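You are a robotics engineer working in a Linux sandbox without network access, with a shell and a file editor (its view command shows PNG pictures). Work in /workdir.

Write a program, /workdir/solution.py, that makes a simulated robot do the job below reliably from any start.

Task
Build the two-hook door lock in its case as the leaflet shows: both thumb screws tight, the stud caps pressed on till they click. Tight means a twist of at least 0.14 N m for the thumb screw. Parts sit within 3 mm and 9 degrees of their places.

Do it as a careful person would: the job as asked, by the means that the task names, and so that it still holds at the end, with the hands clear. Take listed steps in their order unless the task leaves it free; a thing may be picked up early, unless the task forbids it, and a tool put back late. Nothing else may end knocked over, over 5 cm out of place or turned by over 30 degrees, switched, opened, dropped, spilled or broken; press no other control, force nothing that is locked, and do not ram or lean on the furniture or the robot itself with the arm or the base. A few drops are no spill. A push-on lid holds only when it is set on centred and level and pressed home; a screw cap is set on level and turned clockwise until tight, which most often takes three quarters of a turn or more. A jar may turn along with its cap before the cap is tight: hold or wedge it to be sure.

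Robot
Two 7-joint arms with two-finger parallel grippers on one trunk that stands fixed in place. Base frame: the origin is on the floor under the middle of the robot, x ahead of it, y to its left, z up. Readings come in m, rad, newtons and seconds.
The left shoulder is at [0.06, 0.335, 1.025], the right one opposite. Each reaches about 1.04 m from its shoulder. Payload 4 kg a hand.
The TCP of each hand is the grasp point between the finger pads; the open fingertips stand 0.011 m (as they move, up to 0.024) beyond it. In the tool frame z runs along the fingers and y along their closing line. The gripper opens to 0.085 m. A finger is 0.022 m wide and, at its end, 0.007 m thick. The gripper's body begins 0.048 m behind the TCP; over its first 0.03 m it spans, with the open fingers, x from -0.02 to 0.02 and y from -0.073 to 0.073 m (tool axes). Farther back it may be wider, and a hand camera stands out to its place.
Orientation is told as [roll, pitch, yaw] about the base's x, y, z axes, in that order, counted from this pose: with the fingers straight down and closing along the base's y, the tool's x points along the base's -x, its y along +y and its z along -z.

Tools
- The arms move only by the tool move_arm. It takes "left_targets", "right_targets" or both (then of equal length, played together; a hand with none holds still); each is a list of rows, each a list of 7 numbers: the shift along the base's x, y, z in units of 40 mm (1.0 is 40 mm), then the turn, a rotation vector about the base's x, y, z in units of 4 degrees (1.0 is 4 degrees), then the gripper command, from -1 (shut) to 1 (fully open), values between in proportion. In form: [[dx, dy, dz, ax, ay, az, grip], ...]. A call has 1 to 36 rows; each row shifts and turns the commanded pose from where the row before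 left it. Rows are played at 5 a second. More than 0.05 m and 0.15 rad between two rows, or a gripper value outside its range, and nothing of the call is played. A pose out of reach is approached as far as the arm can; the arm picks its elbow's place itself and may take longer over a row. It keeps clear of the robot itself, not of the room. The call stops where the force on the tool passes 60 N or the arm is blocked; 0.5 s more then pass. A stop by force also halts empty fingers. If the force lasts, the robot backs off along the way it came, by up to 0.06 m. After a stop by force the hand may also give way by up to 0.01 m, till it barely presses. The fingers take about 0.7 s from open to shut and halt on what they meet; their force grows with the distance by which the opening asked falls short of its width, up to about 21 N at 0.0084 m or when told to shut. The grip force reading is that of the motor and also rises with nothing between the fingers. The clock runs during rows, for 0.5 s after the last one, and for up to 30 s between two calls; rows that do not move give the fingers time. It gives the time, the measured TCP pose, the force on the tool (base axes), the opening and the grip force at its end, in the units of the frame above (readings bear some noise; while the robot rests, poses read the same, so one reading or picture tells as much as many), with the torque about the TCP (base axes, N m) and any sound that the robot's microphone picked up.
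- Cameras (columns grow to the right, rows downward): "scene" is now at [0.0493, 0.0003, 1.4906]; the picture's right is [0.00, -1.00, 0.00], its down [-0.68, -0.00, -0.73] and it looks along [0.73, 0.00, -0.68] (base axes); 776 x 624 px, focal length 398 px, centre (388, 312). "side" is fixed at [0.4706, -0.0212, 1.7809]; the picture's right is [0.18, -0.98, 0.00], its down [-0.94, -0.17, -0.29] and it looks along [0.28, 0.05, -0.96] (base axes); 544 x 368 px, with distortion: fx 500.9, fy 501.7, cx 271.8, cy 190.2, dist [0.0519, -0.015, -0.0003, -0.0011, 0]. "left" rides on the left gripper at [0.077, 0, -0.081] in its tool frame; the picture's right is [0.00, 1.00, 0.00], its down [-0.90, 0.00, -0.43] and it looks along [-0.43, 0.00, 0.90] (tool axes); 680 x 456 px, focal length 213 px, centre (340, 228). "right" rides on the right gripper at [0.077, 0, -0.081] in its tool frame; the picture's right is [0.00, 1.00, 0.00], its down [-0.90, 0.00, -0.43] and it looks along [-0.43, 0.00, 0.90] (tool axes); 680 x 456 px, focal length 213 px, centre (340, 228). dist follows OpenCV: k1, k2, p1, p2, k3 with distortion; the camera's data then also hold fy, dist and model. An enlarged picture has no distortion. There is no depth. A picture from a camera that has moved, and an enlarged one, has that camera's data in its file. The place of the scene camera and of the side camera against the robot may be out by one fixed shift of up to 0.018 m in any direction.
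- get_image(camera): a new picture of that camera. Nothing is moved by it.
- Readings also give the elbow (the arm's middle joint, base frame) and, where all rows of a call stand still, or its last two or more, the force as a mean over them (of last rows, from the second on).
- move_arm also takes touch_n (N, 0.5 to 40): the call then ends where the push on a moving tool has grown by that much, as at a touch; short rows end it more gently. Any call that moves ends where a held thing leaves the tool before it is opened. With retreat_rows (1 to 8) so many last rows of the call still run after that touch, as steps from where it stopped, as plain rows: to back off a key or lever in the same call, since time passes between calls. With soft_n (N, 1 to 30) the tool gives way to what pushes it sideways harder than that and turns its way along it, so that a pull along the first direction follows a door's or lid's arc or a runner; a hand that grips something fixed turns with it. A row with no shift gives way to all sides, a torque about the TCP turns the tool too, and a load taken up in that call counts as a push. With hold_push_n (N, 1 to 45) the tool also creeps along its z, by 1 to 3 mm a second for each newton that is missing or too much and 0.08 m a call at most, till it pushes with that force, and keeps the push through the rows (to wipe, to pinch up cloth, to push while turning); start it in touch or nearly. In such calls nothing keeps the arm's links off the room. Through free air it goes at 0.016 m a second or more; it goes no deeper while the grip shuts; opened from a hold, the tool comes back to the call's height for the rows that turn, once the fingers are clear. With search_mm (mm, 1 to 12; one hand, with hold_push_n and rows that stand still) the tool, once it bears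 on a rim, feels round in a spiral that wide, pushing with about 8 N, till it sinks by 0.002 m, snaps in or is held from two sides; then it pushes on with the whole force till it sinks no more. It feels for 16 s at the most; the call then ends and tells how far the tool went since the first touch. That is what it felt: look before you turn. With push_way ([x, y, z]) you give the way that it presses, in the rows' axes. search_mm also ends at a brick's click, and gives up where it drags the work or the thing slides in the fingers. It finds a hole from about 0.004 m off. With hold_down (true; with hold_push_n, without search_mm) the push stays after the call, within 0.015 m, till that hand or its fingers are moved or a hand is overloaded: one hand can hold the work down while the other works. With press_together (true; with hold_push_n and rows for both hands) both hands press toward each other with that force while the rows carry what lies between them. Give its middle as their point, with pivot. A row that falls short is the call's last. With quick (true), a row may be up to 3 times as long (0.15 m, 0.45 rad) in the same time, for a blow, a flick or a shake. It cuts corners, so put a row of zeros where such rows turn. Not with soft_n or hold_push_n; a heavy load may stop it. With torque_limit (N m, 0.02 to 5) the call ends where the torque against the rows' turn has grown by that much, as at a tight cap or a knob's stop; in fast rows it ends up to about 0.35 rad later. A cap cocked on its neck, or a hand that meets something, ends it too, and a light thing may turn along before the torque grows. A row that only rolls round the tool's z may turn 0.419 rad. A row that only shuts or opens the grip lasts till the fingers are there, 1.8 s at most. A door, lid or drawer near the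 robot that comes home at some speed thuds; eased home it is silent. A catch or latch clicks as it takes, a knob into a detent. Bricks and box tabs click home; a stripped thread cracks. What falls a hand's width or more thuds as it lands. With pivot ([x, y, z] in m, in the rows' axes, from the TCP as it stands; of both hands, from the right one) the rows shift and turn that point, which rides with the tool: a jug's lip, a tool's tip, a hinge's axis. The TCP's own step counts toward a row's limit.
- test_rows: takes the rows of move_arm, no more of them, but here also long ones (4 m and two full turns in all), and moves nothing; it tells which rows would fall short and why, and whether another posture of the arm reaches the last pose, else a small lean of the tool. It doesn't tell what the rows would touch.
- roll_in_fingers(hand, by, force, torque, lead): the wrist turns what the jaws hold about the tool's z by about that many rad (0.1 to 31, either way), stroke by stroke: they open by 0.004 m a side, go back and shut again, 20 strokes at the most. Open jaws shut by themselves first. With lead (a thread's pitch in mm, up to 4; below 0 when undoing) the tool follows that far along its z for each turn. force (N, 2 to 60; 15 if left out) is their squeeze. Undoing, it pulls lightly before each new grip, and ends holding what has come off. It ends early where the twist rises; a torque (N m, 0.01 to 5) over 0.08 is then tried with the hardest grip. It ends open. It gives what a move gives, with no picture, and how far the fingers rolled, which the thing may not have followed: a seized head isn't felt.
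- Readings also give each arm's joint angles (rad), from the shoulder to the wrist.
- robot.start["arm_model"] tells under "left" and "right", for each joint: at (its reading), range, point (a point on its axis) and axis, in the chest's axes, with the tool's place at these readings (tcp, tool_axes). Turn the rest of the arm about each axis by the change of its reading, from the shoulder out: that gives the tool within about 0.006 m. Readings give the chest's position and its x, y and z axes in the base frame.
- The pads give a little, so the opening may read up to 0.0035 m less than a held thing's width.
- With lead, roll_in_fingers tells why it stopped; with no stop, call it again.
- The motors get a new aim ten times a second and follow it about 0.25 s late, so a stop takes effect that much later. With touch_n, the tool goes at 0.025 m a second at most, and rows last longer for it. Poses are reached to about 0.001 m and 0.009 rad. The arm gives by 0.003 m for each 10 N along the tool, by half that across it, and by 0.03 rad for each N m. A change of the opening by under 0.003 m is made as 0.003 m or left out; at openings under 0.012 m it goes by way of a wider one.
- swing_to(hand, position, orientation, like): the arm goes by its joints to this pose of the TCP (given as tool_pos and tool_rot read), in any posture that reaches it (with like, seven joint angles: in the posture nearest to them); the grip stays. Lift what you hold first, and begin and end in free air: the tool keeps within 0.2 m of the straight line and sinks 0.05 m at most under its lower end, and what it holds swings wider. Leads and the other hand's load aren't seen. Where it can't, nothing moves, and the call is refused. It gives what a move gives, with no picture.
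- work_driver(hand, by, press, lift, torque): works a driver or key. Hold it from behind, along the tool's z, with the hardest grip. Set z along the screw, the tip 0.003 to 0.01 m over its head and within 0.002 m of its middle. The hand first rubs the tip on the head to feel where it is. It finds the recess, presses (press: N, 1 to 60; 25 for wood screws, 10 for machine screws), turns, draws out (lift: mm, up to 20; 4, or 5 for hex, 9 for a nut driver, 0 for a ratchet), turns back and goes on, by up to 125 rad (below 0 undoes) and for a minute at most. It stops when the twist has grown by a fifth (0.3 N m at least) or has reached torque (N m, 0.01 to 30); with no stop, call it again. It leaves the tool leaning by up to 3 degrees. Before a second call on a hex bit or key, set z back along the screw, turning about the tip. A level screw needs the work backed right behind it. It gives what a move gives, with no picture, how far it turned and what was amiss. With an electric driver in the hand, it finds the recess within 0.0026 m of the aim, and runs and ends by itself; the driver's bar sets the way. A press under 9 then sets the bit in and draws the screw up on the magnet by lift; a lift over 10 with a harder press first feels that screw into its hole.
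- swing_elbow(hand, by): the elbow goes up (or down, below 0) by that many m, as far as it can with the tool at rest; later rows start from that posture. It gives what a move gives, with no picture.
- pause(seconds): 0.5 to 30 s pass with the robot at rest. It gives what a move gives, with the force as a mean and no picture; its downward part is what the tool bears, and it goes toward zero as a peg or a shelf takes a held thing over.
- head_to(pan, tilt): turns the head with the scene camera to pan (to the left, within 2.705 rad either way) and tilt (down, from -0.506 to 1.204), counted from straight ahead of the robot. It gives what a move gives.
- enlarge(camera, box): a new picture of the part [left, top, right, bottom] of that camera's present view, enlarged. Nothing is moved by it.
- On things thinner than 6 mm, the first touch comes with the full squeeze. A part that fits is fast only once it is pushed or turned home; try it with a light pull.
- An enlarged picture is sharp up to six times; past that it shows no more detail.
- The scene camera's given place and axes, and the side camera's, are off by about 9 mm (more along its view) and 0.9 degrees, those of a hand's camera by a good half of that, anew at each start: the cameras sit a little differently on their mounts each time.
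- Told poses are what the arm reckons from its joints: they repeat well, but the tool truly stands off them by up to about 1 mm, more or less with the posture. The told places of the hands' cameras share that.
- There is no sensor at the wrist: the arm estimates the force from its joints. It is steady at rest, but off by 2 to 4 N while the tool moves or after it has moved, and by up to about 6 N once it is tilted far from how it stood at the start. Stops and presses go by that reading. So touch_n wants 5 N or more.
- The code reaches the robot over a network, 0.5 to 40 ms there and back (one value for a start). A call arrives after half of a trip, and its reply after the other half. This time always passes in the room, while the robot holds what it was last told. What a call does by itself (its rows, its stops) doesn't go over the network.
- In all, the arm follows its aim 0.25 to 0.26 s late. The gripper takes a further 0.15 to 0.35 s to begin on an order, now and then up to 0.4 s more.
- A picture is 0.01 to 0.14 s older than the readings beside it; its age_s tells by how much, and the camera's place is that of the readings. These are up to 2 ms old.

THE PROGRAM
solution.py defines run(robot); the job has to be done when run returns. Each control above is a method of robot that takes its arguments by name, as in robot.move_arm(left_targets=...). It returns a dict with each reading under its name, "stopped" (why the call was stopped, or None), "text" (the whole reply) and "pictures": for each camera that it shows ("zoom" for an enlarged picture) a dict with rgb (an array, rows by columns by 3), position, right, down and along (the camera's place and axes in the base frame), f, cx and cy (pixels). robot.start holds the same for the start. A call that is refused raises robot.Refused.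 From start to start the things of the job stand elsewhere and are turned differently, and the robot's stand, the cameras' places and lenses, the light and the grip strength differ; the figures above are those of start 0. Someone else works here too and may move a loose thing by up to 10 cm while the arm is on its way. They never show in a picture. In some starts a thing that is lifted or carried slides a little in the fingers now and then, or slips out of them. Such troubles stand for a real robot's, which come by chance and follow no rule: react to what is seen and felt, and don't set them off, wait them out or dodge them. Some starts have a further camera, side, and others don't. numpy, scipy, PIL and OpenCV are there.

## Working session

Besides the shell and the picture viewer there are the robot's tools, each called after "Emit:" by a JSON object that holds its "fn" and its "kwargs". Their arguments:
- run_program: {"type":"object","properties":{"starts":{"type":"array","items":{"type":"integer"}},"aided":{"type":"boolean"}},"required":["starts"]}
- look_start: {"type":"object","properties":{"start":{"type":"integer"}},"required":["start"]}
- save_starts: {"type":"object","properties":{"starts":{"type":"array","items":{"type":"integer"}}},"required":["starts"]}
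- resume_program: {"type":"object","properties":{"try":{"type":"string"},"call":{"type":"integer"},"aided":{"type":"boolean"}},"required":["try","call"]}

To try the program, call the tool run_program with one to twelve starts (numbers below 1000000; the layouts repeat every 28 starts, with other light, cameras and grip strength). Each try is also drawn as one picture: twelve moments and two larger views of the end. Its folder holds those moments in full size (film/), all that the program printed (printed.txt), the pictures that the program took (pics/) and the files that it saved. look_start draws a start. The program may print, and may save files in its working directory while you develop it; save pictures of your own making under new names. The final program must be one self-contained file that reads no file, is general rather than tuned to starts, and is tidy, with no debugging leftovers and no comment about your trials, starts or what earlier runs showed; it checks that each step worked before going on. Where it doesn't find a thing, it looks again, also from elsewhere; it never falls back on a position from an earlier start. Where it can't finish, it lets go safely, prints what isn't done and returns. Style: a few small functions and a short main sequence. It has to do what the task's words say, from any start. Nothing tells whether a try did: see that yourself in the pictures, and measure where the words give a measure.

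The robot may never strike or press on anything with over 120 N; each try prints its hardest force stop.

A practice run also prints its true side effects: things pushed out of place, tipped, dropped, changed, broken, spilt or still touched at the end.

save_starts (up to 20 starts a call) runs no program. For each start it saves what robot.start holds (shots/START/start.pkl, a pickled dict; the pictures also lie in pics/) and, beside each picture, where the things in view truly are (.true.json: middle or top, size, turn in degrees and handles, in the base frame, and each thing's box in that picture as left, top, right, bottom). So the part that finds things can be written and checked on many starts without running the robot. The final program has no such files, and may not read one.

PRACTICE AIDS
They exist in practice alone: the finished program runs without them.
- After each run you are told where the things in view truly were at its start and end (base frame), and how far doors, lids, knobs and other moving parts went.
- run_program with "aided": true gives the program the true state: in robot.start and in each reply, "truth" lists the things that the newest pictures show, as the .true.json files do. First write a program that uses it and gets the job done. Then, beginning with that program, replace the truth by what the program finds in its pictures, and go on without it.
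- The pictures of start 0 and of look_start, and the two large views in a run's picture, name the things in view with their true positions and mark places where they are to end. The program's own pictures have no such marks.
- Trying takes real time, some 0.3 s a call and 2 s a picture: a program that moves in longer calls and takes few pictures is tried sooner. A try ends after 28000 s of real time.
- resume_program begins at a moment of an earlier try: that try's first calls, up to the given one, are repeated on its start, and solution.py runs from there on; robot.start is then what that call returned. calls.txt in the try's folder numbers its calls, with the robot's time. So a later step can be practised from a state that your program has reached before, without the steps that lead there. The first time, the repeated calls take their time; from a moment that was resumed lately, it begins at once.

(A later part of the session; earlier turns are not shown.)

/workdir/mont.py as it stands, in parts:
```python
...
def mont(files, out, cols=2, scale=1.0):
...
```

```bash
cd /workdir && cat src/35_survey.py; ls runs/009_start3 | head -80; grep -v 'joints allow' runs/009_start3/log.txt | tail -60
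```

```text
# ---------------------------------------------------------------- finding the things on the table

TABLE = 740.0
RACKED = ("bar", "cover")


def tones(rgb):
    """For each tone of part, how well each pixel's colour suits it."""
    red, green, blue = np.moveaxis(rgb, -1, 0)
    warm, ruddy = (red - blue) / (red + blue + 30) > 0.19, (red - green) / (red + green + 30) > 0.21
    glare, dark = rgb.min(-1) > 150, rgb.max(-1) < 110
    suits = {"brass": warm & ~ruddy | glare, "red": ruddy, "black": dark & ~warm, "grey": ~warm, "pale": ~warm & ~dark}
    return {tone: np.where(fits, 1, 0.4).astype(np.float32) for tone, fits in suits.items()}


def grown(mask, by):
    return cv2.dilate(mask.astype(np.uint8), cv2.getStructuringElement(cv2.MORPH_ELLIPSE, (2 * by + 1,) * 2)) > 0


def window(image, corner, size):
    """A part of an image, with zeros where it reaches beyond."""
    shift = np.float32([[1, 0, -corner[0]], [0, 1, -corner[1]]])
    return cv2.warpAffine(image, shift, (int(size[0]), int(size[1])), flags=cv2.INTER_NEAREST)


def stencil(mask, rim):
    """Weights that give the contrast between a mask and the rim round it."""
    ring = grown(mask, rim) & (mask == 0)
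    return (0.5 * mask / max(1, mask.sum()) - 0.5 * ring / max(1, ring.sum())).astype(np.float32)


class Scan:
    """A view of the table, split into its green, the stuff on it that is yet to be named, and the rest."""

    def __init__(self, view):
        self.view, self.tones = view, tones(view.smooth)
        self.scale = view.scale(view.cast(view.centre, TABLE))
        self.green = greenness(view.smooth) > 0.5
        hand = np.zeros(self.green.shape, np.uint8)
        for box in view.boxes:
            corners = view.project(apply(view.tool, list(itertools.product(*box.T))))
            cv2.fillConvexPoly(hand, cv2.convexHull(corners.astype(np.int32)), 1)
        wide = 2 * int(55 * self.scale) + 1
        rest = np.pad(~self.green, wide, constant_values=True).astype(np.uint8)
        beyond = cv2.morphologyEx(rest, cv2.MORPH_OPEN, np.ones((wide, wide), np.uint8))[wide:-wide, wide:-wide]
        self.stuff = ~self.green & ~grown(hand | beyond, 3)

    def account_for(self, thing):
        mask, corner = self.view.silhouette(*thing.body, margin=8)
        self.stuff &= window(grown(mask, int(2 * self.scale)).astype(np.uint8), -corner, self.view.size) == 0

    def blobs(self):
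        """The patches of stuff as (area in square mm, box, centre), largest first."""
        solid = cv2.morphologyEx(self.stuff.astype(np.uint8), cv2.MORPH_OPEN, np.ones((3, 3), np.uint8))
        _, _, stats, centres = cv2.connectedComponentsWithStats(grown(solid, 2).astype(np.uint8))
        blobs = [(s[4] / self.view.scale(self.view.cast(c, TABLE)) ** 2, s[:4], c) for s, c in zip(stats[1:], centres[1:])]
        return sorted((b for b in blobs if b[0] > 110), key=lambda b: -b[0])

    def evidence(self, kind, corner, size):
        """In a window: 1 for stuff of the kind's colour, down to -1 for the table."""
        stuff, green = (window(mask.astype(np.uint8), corner, size) for mask in (self.stuff, self.green))
        return stuff * (2 * window(self.tones[kind.tone], corner, size) - 1) - green

    def contrast(self, kind, T):
        mask, corner = self.view.silhouette(kind.shape, T, margin=8)
        evidence, weights = self.evidence(kind, corner, mask.shape[::-1]), stencil(mask, int(2 * self.scale) + 1)
        return np.sum(evidence * weights) / (0.3 + 0.7 * np.abs(weights)[evidence != 0].sum())

    def match(self, kind, rest, box, centre):
        """The contrast and pose at which a kind, resting in one way, best covers a blob."""
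        shape, view = kind.shape, self.view
        middle = apply(rest, shape.middle)
        spot = view.cast(centre, TABLE + middle[2])
        radius = shape.radius * view.scale(spot)
        zoom = min(1.0, (14 + shape.radius / 6) / radius)
        pad = int(max(radius, 2 * radius - box[2:].max())) + 12
        corner = box[:2] - pad
        evidence = self.evidence(kind, corner, box[2:] + 2 * pad)
        evidence = cv2.resize(evidence, None, fx=zoom, fy=zoom, interpolation=cv2.INTER_AREA)
        best = (-1, None)
        for yaw in np.arange(0, kind.period, 30 if kind.period == ROUND else 5 if shape.radius > 60 else 12):
            T = pose(spot, yaw) @ pose(-middle) @ rest
            mask, at = view.silhouette(shape, T, margin=3, zoom=zoom)
            if np.all(np.less_equal(mask.shape, evidence.shape)):
                _, score, _, found = cv2.minMaxLoc(cv2.matchTemplate(evidence, stencil(mask, 2), cv2.TM_CCORR))
                if score > best[0]:
                    moved = view.cast(centre + corner + (found - at + 0.5) / zoom - 0.5, spot[2])
                    best = (score, pose(moved - spot) @ T)
        return best


def likeness(kind, guess, scans, others):
    """How well the scans that show it bear out a kind near a guessed pose, and the pose that the best of them gives."""
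    shape, results = kind.shape, []
    racked, middle = kind.name in RACKED, apply(guess, shape.middle)
    spread = freedom(guess, (2.5, 2.5, 3 * racked), (3 * racked, 3 * racked, 2.5 if shape.radius > 60 else 7), pose(middle))
    for scan in scans:
        shown = scan.view.shows(apply(guess, shape.skin[::len(shape.skin) // 40 + 1])).mean()
        if shown > 0.5:
            found = fit(shape, guess, spread, [scan.view], others)
            results.append((shown ** 4, (found.support + scan.contrast(kind, found.pose)) / 2, found.pose))
    if not results:
        return Fit(guess, 0.0)
    weights, scores, poses = zip(*results)
    return Fit(poses[np.argmax(np.multiply(weights, scores))], np.average(scores, weights=weights))


def variants(kind, T, view):
    """The poses that look much like T in a view: turned end for end, and lower down for what may be off its rack."""
    middle = apply(T, kind.shape.middle)
    places = [view.cast(view.project(middle), middle[2] - drop) for drop in ((0, 8) if kind.name in RACKED else (0,))]
    return [pose(place, yaw) @ pose(-middle) @ T for place in places for yaw in ((0, 180) if kind.period == 360 else (0,))]


def name_blob(blob, scan, scans, kinds, others, crowd):
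    """Fits of the kinds that a blob may be, or be a part of where it is up to crowd times their size."""
    area, box, centre = blob
    matches = []
    for kind in kinds:
        rest = pose((0, 0, 9 if kind.name in RACKED else 0))
        spot = scan.view.cast(centre, TABLE)
        size = grown(scan.view.silhouette(kind.shape, pose(spot) @ rest, 2)[0], 2).sum() / scan.view.scale(spot) ** 2
        low, high = (0.45 / crowd, 12) if kind.shape.radius > 60 else (0.45, 1.7 * crowd)
        if low < area / size < high:
            matches.append((*scan.match(kind, rest, box, centre), kind))
    least = max([0.3] + [score - 0.2 for score, _, _ in matches])
    return {kind: max((likeness(kind, guess, scans, others) for guess in variants(kind, T, scan.view)),
                      key=lambda found: found.support)
            for score, T, kind in matches if score > least}


def spindle_in(stand, scans):
    fits = [likeness(KINDS["spindle"], stand.pose @ pose((x, 0, 4)), scans, [stand.body]) for x in STAND_HOLES]
    return max(fits, key=lambda found: found.support)


def find_things(scans, wanted, known):
    """The things that the scans show besides the known ones; wanted lists the kind of each that there should be."""
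    sightings, bodies = [], []

    def note(fits):
        kind = max(fits, key=lambda kind: fits[kind].support)
        thing = Thing(kind, fits[kind].pose)
        sightings.append(fits)
        bodies.append(thing.body)
        for scan in scans:
            scan.account_for(thing)
        return thing

    for scan, thing in itertools.product(scans, known):
        scan.account_for(thing)
    for least, crowd in ((0.66, 1), (0.58, 1), (0.5, 4), (0.4, 4)):
        sure = [max(fits, key=lambda kind: fits[kind].support) for fits in sightings]
        kinds = [kind for kind in dict.fromkeys(wanted) if sure.count(kind) < wanted.count(kind)]
        for scan in scans:
            for blob in scan.blobs():
                x, y, width, height = blob[1]
                if scan.stuff[y:y + height, x:x + width].sum() < 0.4 * blob[0] * scan.scale ** 2:
                    continue
                fits = name_blob(blob, scan, scans, kinds, [b for b in bodies if b[1][2, 3] > TABLE + 3], crowd)
                if fits and max(found.support for found in fits.values()) > least:
                    thing = note(fits)
                    if thing.kind.name == "stand" and KINDS["spindle"] in wanted:
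                        note({KINDS["spindle"]: spindle_in(thing, scans)})
    scores = np.array([[fits[kind].support if kind in fits else 0 for kind in wanted] for fits in sightings])
    pairs = zip(*linear_sum_assignment(scores.reshape(-1, len(wanted)), maximize=True))
    return [Thing(wanted[k], sightings[i][wanted[k]].pose) for i, k in pairs if scores[i, k] > 0.35]


class Table:
    """A map of the table's top, and the leaflet that stands at its back."""
    CELL, CORNER, SIZE = 4.0, np.array([380.0, -760.0]), (170, 380)

    def __init__(self, scans, things):
        cells = np.stack(np.indices(self.SIZE), -1).reshape(-1, 2) * self.CELL + self.CORNER
        points = np.c_[cells, np.full(len(cells), TABLE)]
        top = self.covered([thing.skin for thing in things])
        for scan in scans:
            pixels = scan.view.project(points).reshape(*self.SIZE, 2).astype(np.float32)
            top |= cv2.remap(scan.green.astype(np.uint8), pixels, None, cv2.INTER_NEAREST) > 0
        patches = ndimage.label(ndimage.binary_opening(ndimage.binary_closing(top, iterations=2), iterations=3))[0]
        self.top = ndimage.binary_fill_holes(patches == np.bincount(patches[patches > 0]).argmax())
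        columns = np.flatnonzero(self.top.any(0))[6:-6:2]
        edge = np.c_[self.SIZE[0] - self.top[::-1, columns].argmax(0), columns] * self.CELL + self.CORNER
        self.leaflet = np.concatenate([np.c_[edge + (0.2 * z, 0), np.full(len(edge), TABLE + z)] for z in range(0, 300, 12)])

    def cells(self, points):
        index = np.clip(np.round((points[..., :2] - self.CORNER) / self.CELL).astype(int), 0, np.array(self.SIZE) - 1)
        return index[..., 0], index[..., 1]

    def covered(self, clouds):
        grid = np.zeros(self.SIZE, bool)
        for points in clouds:
            grid[self.cells(points)] = True
        return grid

    def room(self, clouds, points):
        """How far each of the points is from the table's edge and from the clouds of points."""
        return self.CELL * ndimage.distance_transform_edt(self.top & ~self.covered(clouds))[self.cells(points)]
calls.txt
f001.pkl
f002.pkl
f003.pkl
f004.pkl
f005.pkl
f006.pkl
f007.pkl
f008.pkl
f009.pkl
f010.pkl
f011.pkl
f012.pkl
f013.pkl
f014.pkl
f015.pkl
f016.pkl
f017.pkl
f018.pkl
f019.pkl
f020.pkl
f021.pkl
f022.pkl
f023.pkl
f024.pkl
f025.pkl
film
film.png
log.txt
o001.jpg
o002.jpg
o003.jpg
o004.jpg
o005.jpg
o006.jpg
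o007.jpg
o008.jpg
o009.jpg
o010.jpg
o011.jpg
o012.jpg
o013.jpg
o014.jpg
o015.jpg
o016.jpg
o017.jpg
o018.jpg
o019.jpg
o020.jpg
o021.jpg
o022.jpg
o023.jpg
o024.jpg
o025.jpg
pics
printed.txt
solution.py
42s c35 o0 PICK hook [609.8  -0.4 740. ] [0.  0.  6.2]
59s c37 o1    fit <genexpr> hook 0.70 [ 0.3 -1.1  0.1  0.   0.   0.1]
65s c41 o1   picked right 22 open 22.0 cost 2.9 stance [ 611.   -1.  802. -265.    0.    0.] q [ 0.62  1.02  0.2   1.   -0.19  1.14 -1.91] goal [ 650. -360.  740.] [  0.   0. 120.]
69s c43 o2    fit locate_in_hand hook 0.63 [-0.1 -0.  -0.1 -0.4  0.7  0.1]
76s c47 o2 PICK case [717.   86.6 740. ] [  0.    0.  -83.2]
83s c50 o3    fit <genexpr> case 0.66 [ 1.   0.2 -0.1  0.   0.   0.1]
91s c55 o3   picked left 62 open 62.0 cost 4.2 stance [719.  86. 796. 277.  -0.   0.] q [ 0.38  1.21  0.1   0.57 -0.1   1.36 -2.  ] goal [600.   0. 740.] [  0.   0. 100.]
97s c57 o4    fit locate_in_hand case 0.62 [ 0.2  0.   0.   0.2 -0.2  0.1]
104s c61 o4 PICK plunger [636.3 170.4 740. ] [ 0.   0.  56.8]
107s c63 o5    fit <genexpr> plunger 0.65 [-0.1 -0.8 -0.1  0.   0.  -0.3]
113s c67 o5   picked left 12 open 12.0 cost 1.4 stance [634. 171. 805. 146.   0.  -0.] q [ 0.08  0.95 -0.39  1.23  0.37  1.04  0.08] goal [624.8 -25.8 743. ] [  0.   0. 100.]
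115s c69 o6    fit locate_in_hand plunger 0.69 [ 0.3  0.3  0.1 -0.3  0.8 -0.9]
115s c70 o7    fit locate_lock case 0.60 [ 0.   0.2  0.1  0.1  0.1 -0. ]
121s c74 o7 insert plunger [ 0.84  0.23  0.36 -0.21  0.2  -0.28] [-1.3  0.2  1.2] 
125s c77 o8    fit locate_lock case 0.58 [-0.2 -0.2 -0.1  0.1  0.1 -0. ]
125s c78 o9    fit fit_part plunger 0.55 [ 0.4  0.1 -0.6 -0.1  0.6  0.2]
125s c78 o9 verify plunger [ 0.04 -0.38 -0.59  0.62  0.04  0.15] 0.55
125s c78 o10    fit fit_part plunger 0.56 [ 0.7  0.2 -0.  -0.   0.   0.1]
125s c78 o10 PICK detent [522.8 255.5 740. ] [ 0.   0.  72.7]
128s c80 o11    fit <genexpr> detent 0.76 [-0.2 -1.6  0.3  0.   0.  -0.2]
138s c85 o11   picked left 18 open 18.0 cost 1.4 stance [523. 254. 804.  72.   0.  -0.] q [-0.28  0.82 -0.72  1.74  0.69  0.86  1.13] goal [606.2  29.9 743. ] [  0.    0.  -80.1]
144s c87 o12    fit locate_in_hand detent 0.81 [ 0.4  0.4  0.5  0.1 -0.1  0.1]
144s c88 o13    fit locate_lock case 0.70 [ 0.4 -0.  -0.  -0.2 -0.   0.1]
153s c94 o13 insert detent [ 0.48 -0.41  2.3   0.15  0.01 -0.22] [-0.1  0.7  1.1] 
154s c96 o14    fit locate_in_hand detent 0.78 [ 0.   0.3 -0.9  0.1 -0.2  0.1]
154s c97 o15    fit locate_lock case 0.71 [-0.1  0.2 -0.1 -0.2  0.   0.1]
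159s c100 o15 insert detent [0.47 0.18 1.5  0.06 0.08 0.18] [ 0.4 -0.3  1.5] 
162s c103 o16    fit locate_lock case 0.69 [-0.1  0.1 -0.1 -0.2  0.  -0.1]
162s c104 o17    fit fit_part detent 0.78 [-0.  -0.1  1.5  0.1 -0.   0. ]
162s c104 o17 verify detent [ 0.06 -0.01  1.48  0.03  0.08  0.02] 0.78
162s c104 o18    fit fit_part detent 0.58 [ 0.1 -0.8  0.   0.  -0.  -0.1]
162s c104 o18 PICK guide [561.9 455.3 740. ] [ 0.   0.  76.1]
166s c106 o19    fit <genexpr> guide 0.75 [-0.  -1.2  0.1  0.   0.   1.2]
173s c110 o19   picked left 18 open 18.0 cost 2.2 stance [551. 456. 804. 167.  -0.   0.] q [-0.44  0.77 -0.3   1.6   0.29  0.81  0.24] goal [584.  -35.8 743. ] [  0.    0.  -79.9]
178s c112 o20    fit locate_in_hand guide 0.81 [-0.4 -0.   0.6  0.1 -0.2  0. ]
178s c113 o21    fit locate_lock case 0.66 [-0.1 -0.5  0.4 -0.  -0.2  0. ]
184s c116 o21 insert guide [-0.42 -0.06  2.12  0.06 -0.08 -0.07] [-0.8  1.5  1.6] 
186s c118 o22    fit locate_in_hand guide 0.83 [-0.1 -0.   0.3  0.  -0.1  0.1]
186s c119 o23    fit locate_lock case 0.66 [ 0.3  0.2  0.1  0.  -0.2 -0.1]
190s c121 o23 insert guide [-0.43  0.48  3.18 -0.07  0.06  0.1 ] [-0.3  0.5  0.5] 
191s c123 o24    fit locate_in_hand guide 0.84 [-0.1 -0.   0.1 -0.   0.   0.1]
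191s c124 o25    fit locate_lock case 0.65 [-0.3 -0.   0.1 -0.  -0.2  0. ]
197s c127 o25 insert guide [ 0.06 -0.08  3.35 -0.09  0.08  0.26] [0.3 0.1 0.5] 
197s c127 o25 Traceback (most recent call last):
  File "solution.py", line 1411, in run
    try: _run(robot)
         ~~~~^^^^^^^
  File "solution.py", line 1354, in run
    fit_part(bench, KINDS[name], pose(seat))
    ~~~~~~~~^^^^^^^^^^^^^^^^^^^^^^^^^^^^^^^^
  File "solution.py", line 1337, in fit_part
    insert(bench, hand, thing, seat, held, plan.grip.width)
    ~~~~~~^^^^^^^^^^^^^^^^^^^^^^^^^^^^^^^^^^^^^^^^^^^^^^^^^
  File "solution.py", line 1320, in insert
    raise Trouble(f"the {kind.name} does not go in")
<run_path>.Trouble: the guide does not go in

197s c127 o25 END real 233 cpu 17
```

```bash
cd /workdir && grep -n -B3 'insert' runs/009_start3/log.txt | cut -c1-420 | head -40; echo; grep -v 'joints allow' runs/009_start4/log.txt | tail -30; cat runs/009_start3/calls.txt | sed -n 105,135p | cut -c1-300
```

```text
52-118s c72 o7   text: left joints allow a turn about the tool's z of: [4.189, -2.618]
53-119s c73 o7   text: left joints allow a turn about the tool's z of: [4.189, -2.618]
54-121s c74 o7   text: left joints allow a turn about the tool's z of: [4.189, -2.618] | stopped in row 6 (left hand): the force on the tool changed by as much as was asked; the commanded pose now lies on the row's line, as far along as the tool got
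55:121s c74 o7 insert plunger [ 0.84  0.23  0.36 -0.21  0.2  -0.28] [-1.3  0.2  1.2] 
--
77-150s c92 o13   text: left joints allow a turn about the tool's z of: [5.76, -1.222]
78-151s c93 o13   text: left joints allow a turn about the tool's z of: [5.76, -1.222]
79-153s c94 o13   text: left joints allow a turn about the tool's z of: [5.76, -1.222] | stopped in row 6 (left hand): the force on the tool changed by as much as was asked; the commanded pose now lies on the row's line, as far along as the tool got
80:153s c94 o13 insert detent [ 0.48 -0.41  2.3   0.15  0.01 -0.22] [-0.1  0.7  1.1] 
--
84-156s c98 o15   text: left joints allow a turn about the tool's z of: [5.76, -1.222]
85-157s c99 o15   text: left joints allow a turn about the tool's z of: [5.76, -1.222]
86-159s c100 o15   text: left joints allow a turn about the tool's z of: [5.76, -1.222] | stopped in row 6 (left hand): the force on the tool changed by as much as was asked; the commanded pose now lies on the row's line, as far along as the tool got
87:159s c100 o15 insert detent [0.47 0.18 1.5  0.06 0.08 0.18] [ 0.4 -0.3  1.5] 
--
105-180s c114 o21   text: left joints allow a turn about the tool's z of: [1.222, -5.76]
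106-181s c115 o21   text: left joints allow a turn about the tool's z of: [1.222, -5.76]
107-184s c116 o21   text: left joints allow a turn about the tool's z of: [1.222, -5.76] | stopped in row 14 (left hand): the force on the tool changed by as much as was asked; the commanded pose now lies on the row's line, as far along as the tool got
108:184s c116 o21 insert guide [-0.42 -0.06  2.12  0.06 -0.08 -0.07] [-0.8  1.5  1.6] 
--
111-186s c119 o23    fit locate_lock case 0.66 [ 0.3  0.2  0.1  0.  -0.2 -0.1]
112-187s c120 o23   text: left joints allow a turn about the tool's z of: [1.222, -5.76]
113-190s c121 o23   text: left joints allow a turn about the tool's z of: [1.222, -5.76] | stopped in row 13 (left hand): the force on the tool changed by as much as was asked; the commanded pose now lies on the row's line, as far along as the tool got
114:190s c121 o23 insert guide [-0.43  0.48  3.18 -0.07  0.06  0.1 ] [-0.3  0.5  0.5] 
--
118-193s c125 o25   text: left joints allow a turn about the tool's z of: [1.222, -5.76]
119-194s c126 o25   text: left joints allow a turn about the tool's z of: [1.222, -5.76]
120-197s c127 o25   text: left joints allow a turn about the tool's z of: [1.222, -5.76] | stopped in row 14 (left hand): the force on the tool changed by as much as was asked; the commanded pose now lies on the row's line, as far along as the tool got
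121:197s c127 o25 insert guide [ 0.06 -0.08  3.35 -0.09  0.08  0.26] [0.3 0.1 0.5] 
--
127-    fit_part(bench, KINDS[name], pose(seat))
128-    ~~~~~~~~^^^^^^^^^^^^^^^^^^^^^^^^^^^^^^^^
129-  File "solution.py", line 1337, in fit_part
130:    insert(bench, hand, thing, seat, held, plan.grip.width)
131-    ~~~~~~^^^^^^^^^^^^^^^^^^^^^^^^^^^^^^^^^^^^^^^^^^^^^^^^^
132:  File "solution.py", line 1320, in insert

81s c49 o3    fit <genexpr> case 0.65 [-0.4 -0.  -0.3  0.   0.  -0.1]
89s c54 o3   picked right 62 open 62.1 cost 4.1 stance [ 700. -100.  796.  -90.   -0.   -0.] q [ 0.19  1.19 -0.53  0.74  0.51  1.31  1.02] goal [ 550. -130.  740.] [  0.   0. -90.]
91s c56 o4    fit locate_in_hand case 0.65 [-0.2  0.2 -0.   0.2 -0.2 -0. ]
98s c60 o4 PICK plunger [602.5 137.1 740. ] [  -0.    -0.  -144.1]
105s c63 o5    fit <genexpr> plunger 0.52 [-1.   0.3  0.   0.   0.   0.2]
112s c68 o5   picked left 12 open 12.0 cost 1.4 stance [603. 134. 804. 126.  -0.   0.] q [ 0.1   0.94 -0.48  1.3   0.45  1.02  0.29] goal [ 530.7 -101.1  743. ] [ -0.   -0.  -90.1]
115s c70 o6    fit locate_in_hand plunger 0.59 [-1.   0.1 -0.3  0.1  0.3 -0.1]
115s c71 o7    fit locate_lock case 0.57 [ 0.9 -0.5  0.1  0.  -0.  -0. ]
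124s c77 o7 insert plunger [-0.92 -0.71  2.73 -0.06  0.17 -0.3 ] [-2.   1.6 -0.5] 
125s c79 o8    fit locate_in_hand plunger 0.57 [-0.2  0.  -0.2  0.1  0.2 -0. ]
125s c80 o9    fit locate_lock case 0.60 [ 0.1 -0.   0.2 -0.1  0.   0.1]
132s c85 o9 insert plunger [-1.36 -0.29  2.26 -0.07 -0.02  0.14] [-0.3 -0.3 -0.3] 
133s c87 o10    fit locate_in_hand plunger 0.53 [-0.1 -0.  -0.1  0.1  0.1  0. ]
133s c88 o11    fit locate_lock case 0.58 [ 0.2  0.2 -0.3  0.  -0.   0. ]
139s c92 o11 insert plunger [-1.2  -0.4   2.4   0.07  0.11  0.17] [-2.   0.4  0.7] 
139s c92 o11 Traceback (most recent call last):
  File "solution.py", line 1411, in run
    try: _run(robot)
         ~~~~^^^^^^^
  File "solution.py", line 1354, in run
    fit_part(bench, KINDS[name], pose(seat))
    ~~~~~~~~^^^^^^^^^^^^^^^^^^^^^^^^^^^^^^^^
  File "solution.py", line 1337, in fit_part
    insert(bench, hand, thing, seat, held, plan.grip.width)
    ~~~~~~^^^^^^^^^^^^^^^^^^^^^^^^^^^^^^^^^^^^^^^^^^^^^^^^^
  File "solution.py", line 1320, in insert
    raise Trouble(f"the {kind.name} does not go in")
<run_path>.Trouble: the plunger does not go in

139s c92 o11 END real 178 cpu 15
105 166.4 s move_arm
106 166.4 s enlarge
107 168.2 s move_arm
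108 169.5 s move_arm
109 171.2 s move_arm
110 172.7 s move_arm
111 178.2 s move_arm
112 178.2 s enlarge
113 178.3 s enlarge
114 179.7 s move_arm
115 181.0 s move_arm
116 184.2 s move_arm
117 185.5 s move_arm
118 185.5 s enlarge
119 185.5 s enlarge
120 187.0 s move_arm
121 190.0 s move_arm
122 191.3 s move_arm
123 191.3 s enlarge
124 191.4 s enlarge
125 192.8 s move_arm
126 194.1 s move_arm
127 197.3 s move_arm
```

```bash
cd /workdir && cat mont.py; python mont.py tmp/m.png 2 runs/009_start3/o018.jpg runs/009_start3/o021.jpg runs/009_start3/o024.jpg runs/009_start3/o025.jpg 2>&1 | tail -2
```

```text
import sys, cv2, numpy as np
def mont(files, out, cols=2, scale=1.0):
    ims=[cv2.imread(f) if isinstance(f,str) else f for f in files]
    ims=[cv2.resize(i,None,fx=scale,fy=scale,interpolation=cv2.INTER_AREA if scale<1 else cv2.INTER_CUBIC) for i in ims]
    h=max(i.shape[0] for i in ims); w=max(i.shape[1] for i in ims)
    rows=(len(ims)+cols-1)//cols
    M=np.zeros((rows*h,cols*w,3),np.uint8)
    for k,i in enumerate(ims):
        M[(k//cols)*h:(k//cols)*h+i.shape[0],(k%cols)*w:(k%cols)*w+i.shape[1]]=i
    cv2.imwrite(out,M)
if __name__=='__main__':
    mont(sys.argv[4:],sys.argv[1],int(sys.argv[2]),float(sys.argv[3]))
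                                                   ~~~~~^^^^^^^^^^^^^
ValueError: could not convert string to float: 'runs/009_start3/o018.jpg'
```

```bash
cd /workdir && python mont.py tmp/m.png 2 1 runs/009_start3/o018.jpg runs/009_start3/o021.jpg runs/009_start3/o024.jpg runs/009_start3/o025.jpg
```

```text
(no output)
```

View /workdir/tmp/m.png

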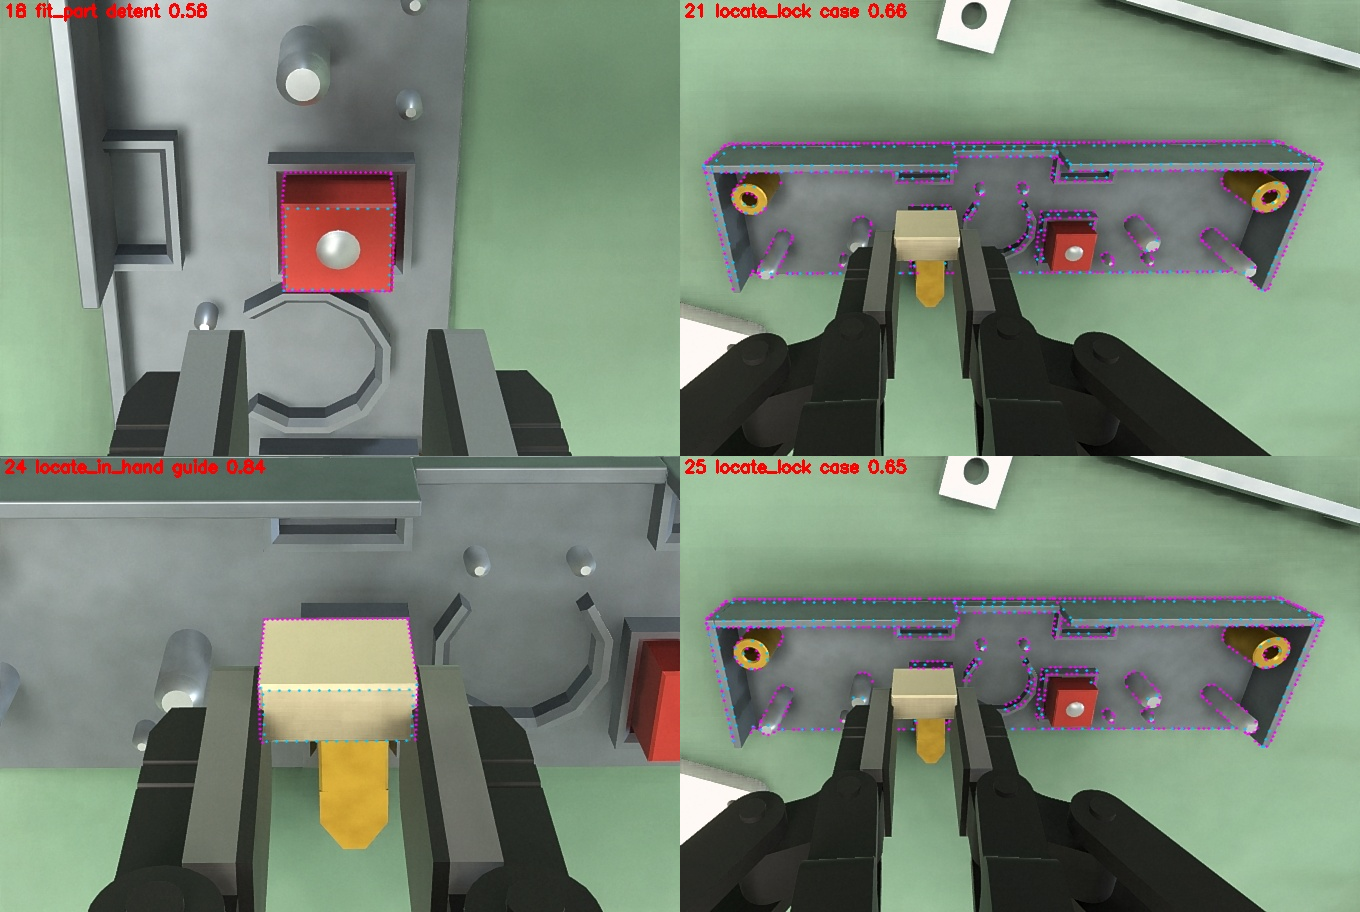

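```bash
cd /workdir && ls runs/009_start3/pics | tail -32 | tr '\n' ' '; python - <<'E'
import cv2,glob
fs=sorted(glob.glob('runs/009_start3/pics/*zoom*.png'))
print(len(fs))
a=cv2.imread(fs[-2])[0:200,230:570]; b=cv2.imread(fs[-8])[90:310,70:440]
a=cv2.resize(a,None,fx=3.5,fy=3.5,interpolation=cv2.INTER_CUBIC); b=cv2.resize(b,None,fx=3.2,fy=3.2,interpolation=cv2.INTER_CUBIC)
from mont import mont
mont([a,b],'tmp/m.png',1)
E
```

```text
094_zoom.json 094_zoom.png 095_zoom.json 095_zoom.png 097_zoom.json 097_zoom.png 106_zoom.json 106_zoom.png 107_zoom.json 107_zoom.png 116_zoom.json 116_zoom.png 117_zoom.json 117_zoom.png 124_zoom.json 124_zoom.png 125_zoom.json 125_zoom.png 127_zoom.json 127_zoom.png 134_zoom.json 134_zoom.png 135_zoom.json 135_zoom.png 141_zoom.json 141_zoom.png 142_zoom.json 142_zoom.png 147_zoom.json 147_zoom.png 148_zoom.json 148_zoom.png 45
```

View /workdir/tmp/m.png

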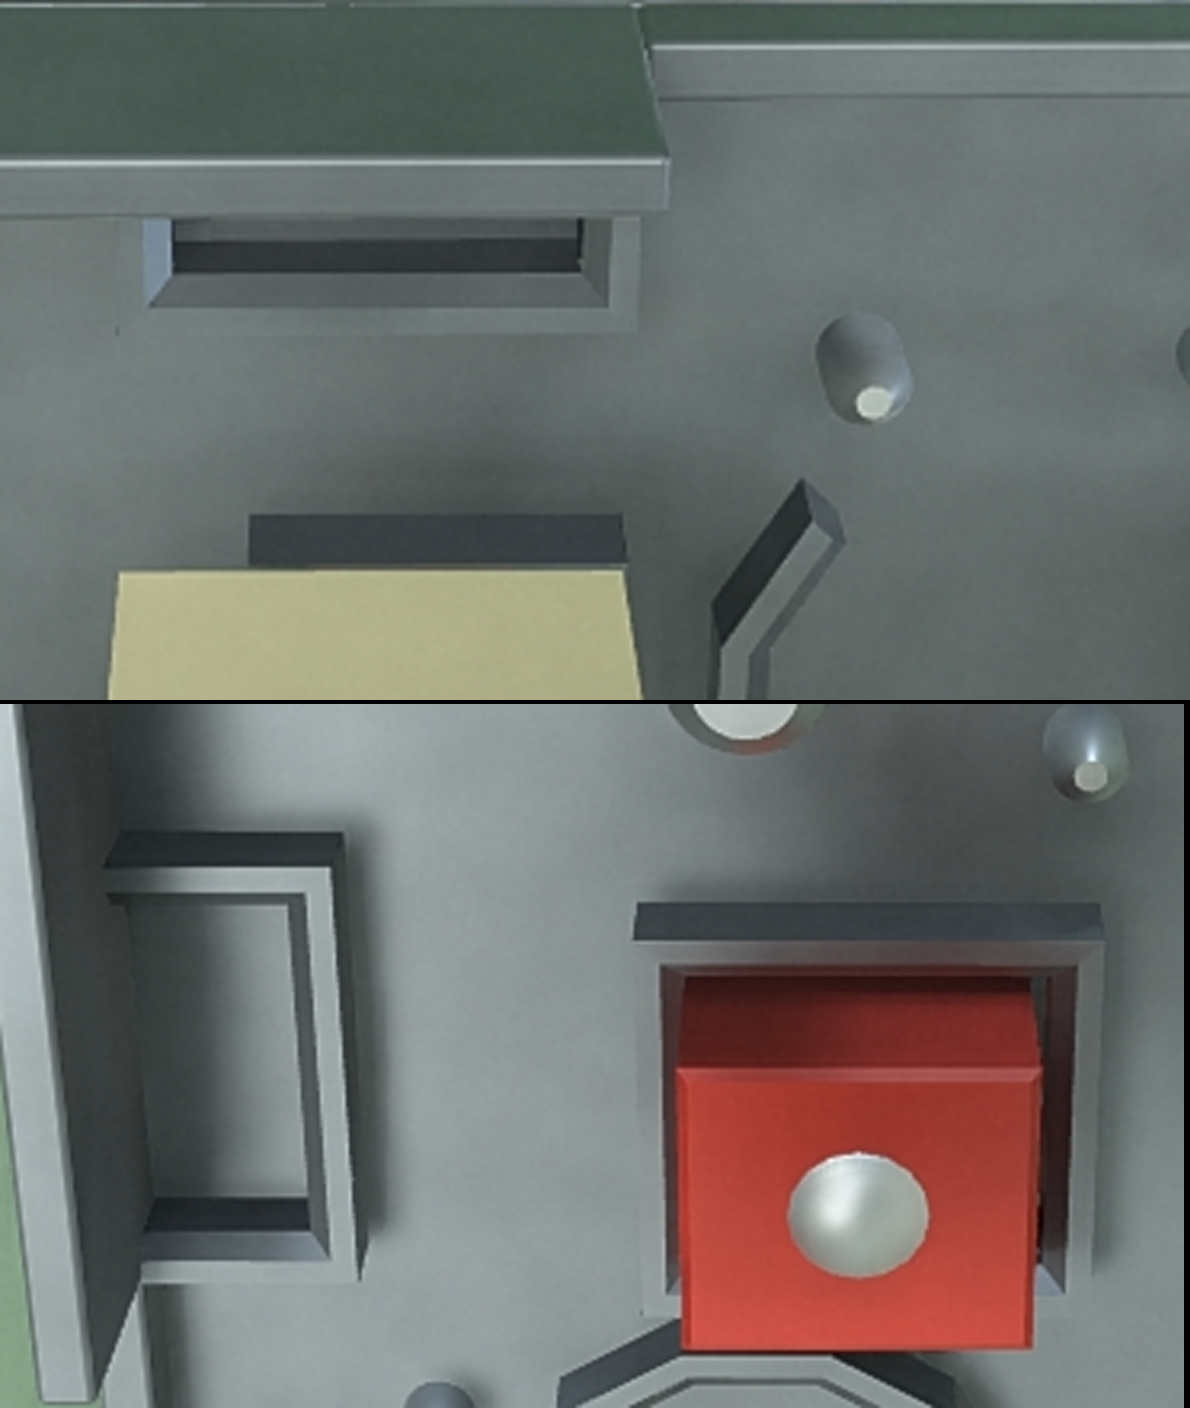

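```bash
cd /workdir && python - <<'E'
import json,glob
seen={}
for f in glob.glob('shots/*/pics/*.true.json'):
    d=json.load(open(f))
    for t in d['things']:
        seen.setdefault(t['name'],t)
print(d.keys())
for k,t in seen.items(): print({a:b for a,b in t.items() if a!='box'})
E
cat runs/009_start3/printed.txt | head; ls runs/009_start3/film
```

```text
dict_keys(['time_s', 'things'])
{'name': 'lock case', 'centre': [0.718, 0.086, 0.754], 'size': [0.22, 0.062, 0.029], 'yaw': -83.0, 'tilt': 0, 'foot_top_z': [0.74, 0.769]}
{'name': 'lock hook', 'centre': [0.617, -0.013, 0.748], 'size': [0.032, 0.07, 0.017], 'yaw': 6.0, 'tilt': 0, 'foot_top_z': [0.74, 0.757]}
{'name': 'guide block', 'centre': [0.563, 0.454, 0.748], 'size': [0.018, 0.008, 0.016], 'yaw': -103.0, 'tilt': 0, 'foot_top_z': [0.74, 0.756]}
{'name': 'drive hub', 'centre': [0.798, 0.183, 0.748], 'size': [0.024, 0.035, 0.017], 'yaw': -37.0, 'tilt': 0, 'foot_top_z': [0.74, 0.757]}
{'name': 'strike plunger', 'centre': [0.636, 0.169, 0.745], 'size': [0.012, 0.042, 0.011], 'yaw': 57.0, 'tilt': 0, 'foot_top_z': [0.74, 0.751]}
{'name': 'detent block', 'centre': [0.523, 0.253, 0.747], 'size': [0.016, 0.018, 0.014], 'yaw': -108.0, 'tilt': 0, 'foot_top_z': [0.74, 0.754]}
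{'name': 'drive bar', 'centre': [0.692, 0.329, 0.753], 'size': [0.14, 0.013, 0.006], 'yaw': -86.0, 'tilt': 0, 'foot_top_z': [0.75, 0.756]}
{'name': 'faceplate', 'centre': [0.527, 0.062, 0.749], 'size': [0.25, 0.03, 0.018], 'yaw': -94.0, 'tilt': 0, 'foot_top_z': [0.74, 0.758]}
{'name': 'lock cover', 'centre': [0.84, 0.362, 0.762], 'size': [0.22, 0.058, 0.028], 'yaw': -32.0, 'tilt': 4, 'foot_top_z': [0.74, 0.783]}
{'name': 'square spindle', 'centre': [0.785, -0.255, 0.765], 'size': [0.008, 0.008, 0.043], 'yaw': -90.0, 'tilt': 0, 'foot_top_z': [0.744, 0.787]}
{'name': 'backplate', 'centre': [0.693, -0.172, 0.744], 'size': [0.152, 0.048, 0.009], 'yaw': 79.0, 'tilt': 0, 'foot_top_z': [0.74, 0.749]}
{'name': 'key cylinder', 'centre': [0.578, -0.242, 0.751], 'size': [0.017, 0.017, 0.022], 'yaw': -153.0, 'tilt': 0, 'foot_top_z': [0.74, 0.762]}
{'name': 'thumb lever', 'centre': [0.608, -0.299, 0.748], 'size': [0.04, 0.019, 0.016], 'yaw': 78.0, 'tilt': 0, 'foot_top_z': [0.74, 0.756]}
{'name': 'pull handle', 'centre': [0.764, -0.373, 0.761], 'size': [0.142, 0.018, 0.042], 'yaw': -91.0, 'tilt': 0, 'foot_top_z': [0.74, 0.782]}
EXC  "solution.py", line 1337, in fit_part
    insert(bench, hand, thing, seat, held, plan.grip.width)
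    ~~~~~~^^^^^^^^^^^^^^^^^^^^^^^^^^^^^^^^^^^^^^^^^^^^^^^^^
  File "solution.py", line 1320, in insert
    raise Trouble(f"the {kind.name} does not go in")
<run_path>.Trouble: the guide does not go in

00_0s.png
01_15s.png
02_35s.png
03_59s.png
04_71s.png
05_83s.png
06_102s.png
07_115s.png
08_132s.png
09_153s.png
10_181s.png
11_197s.png
```

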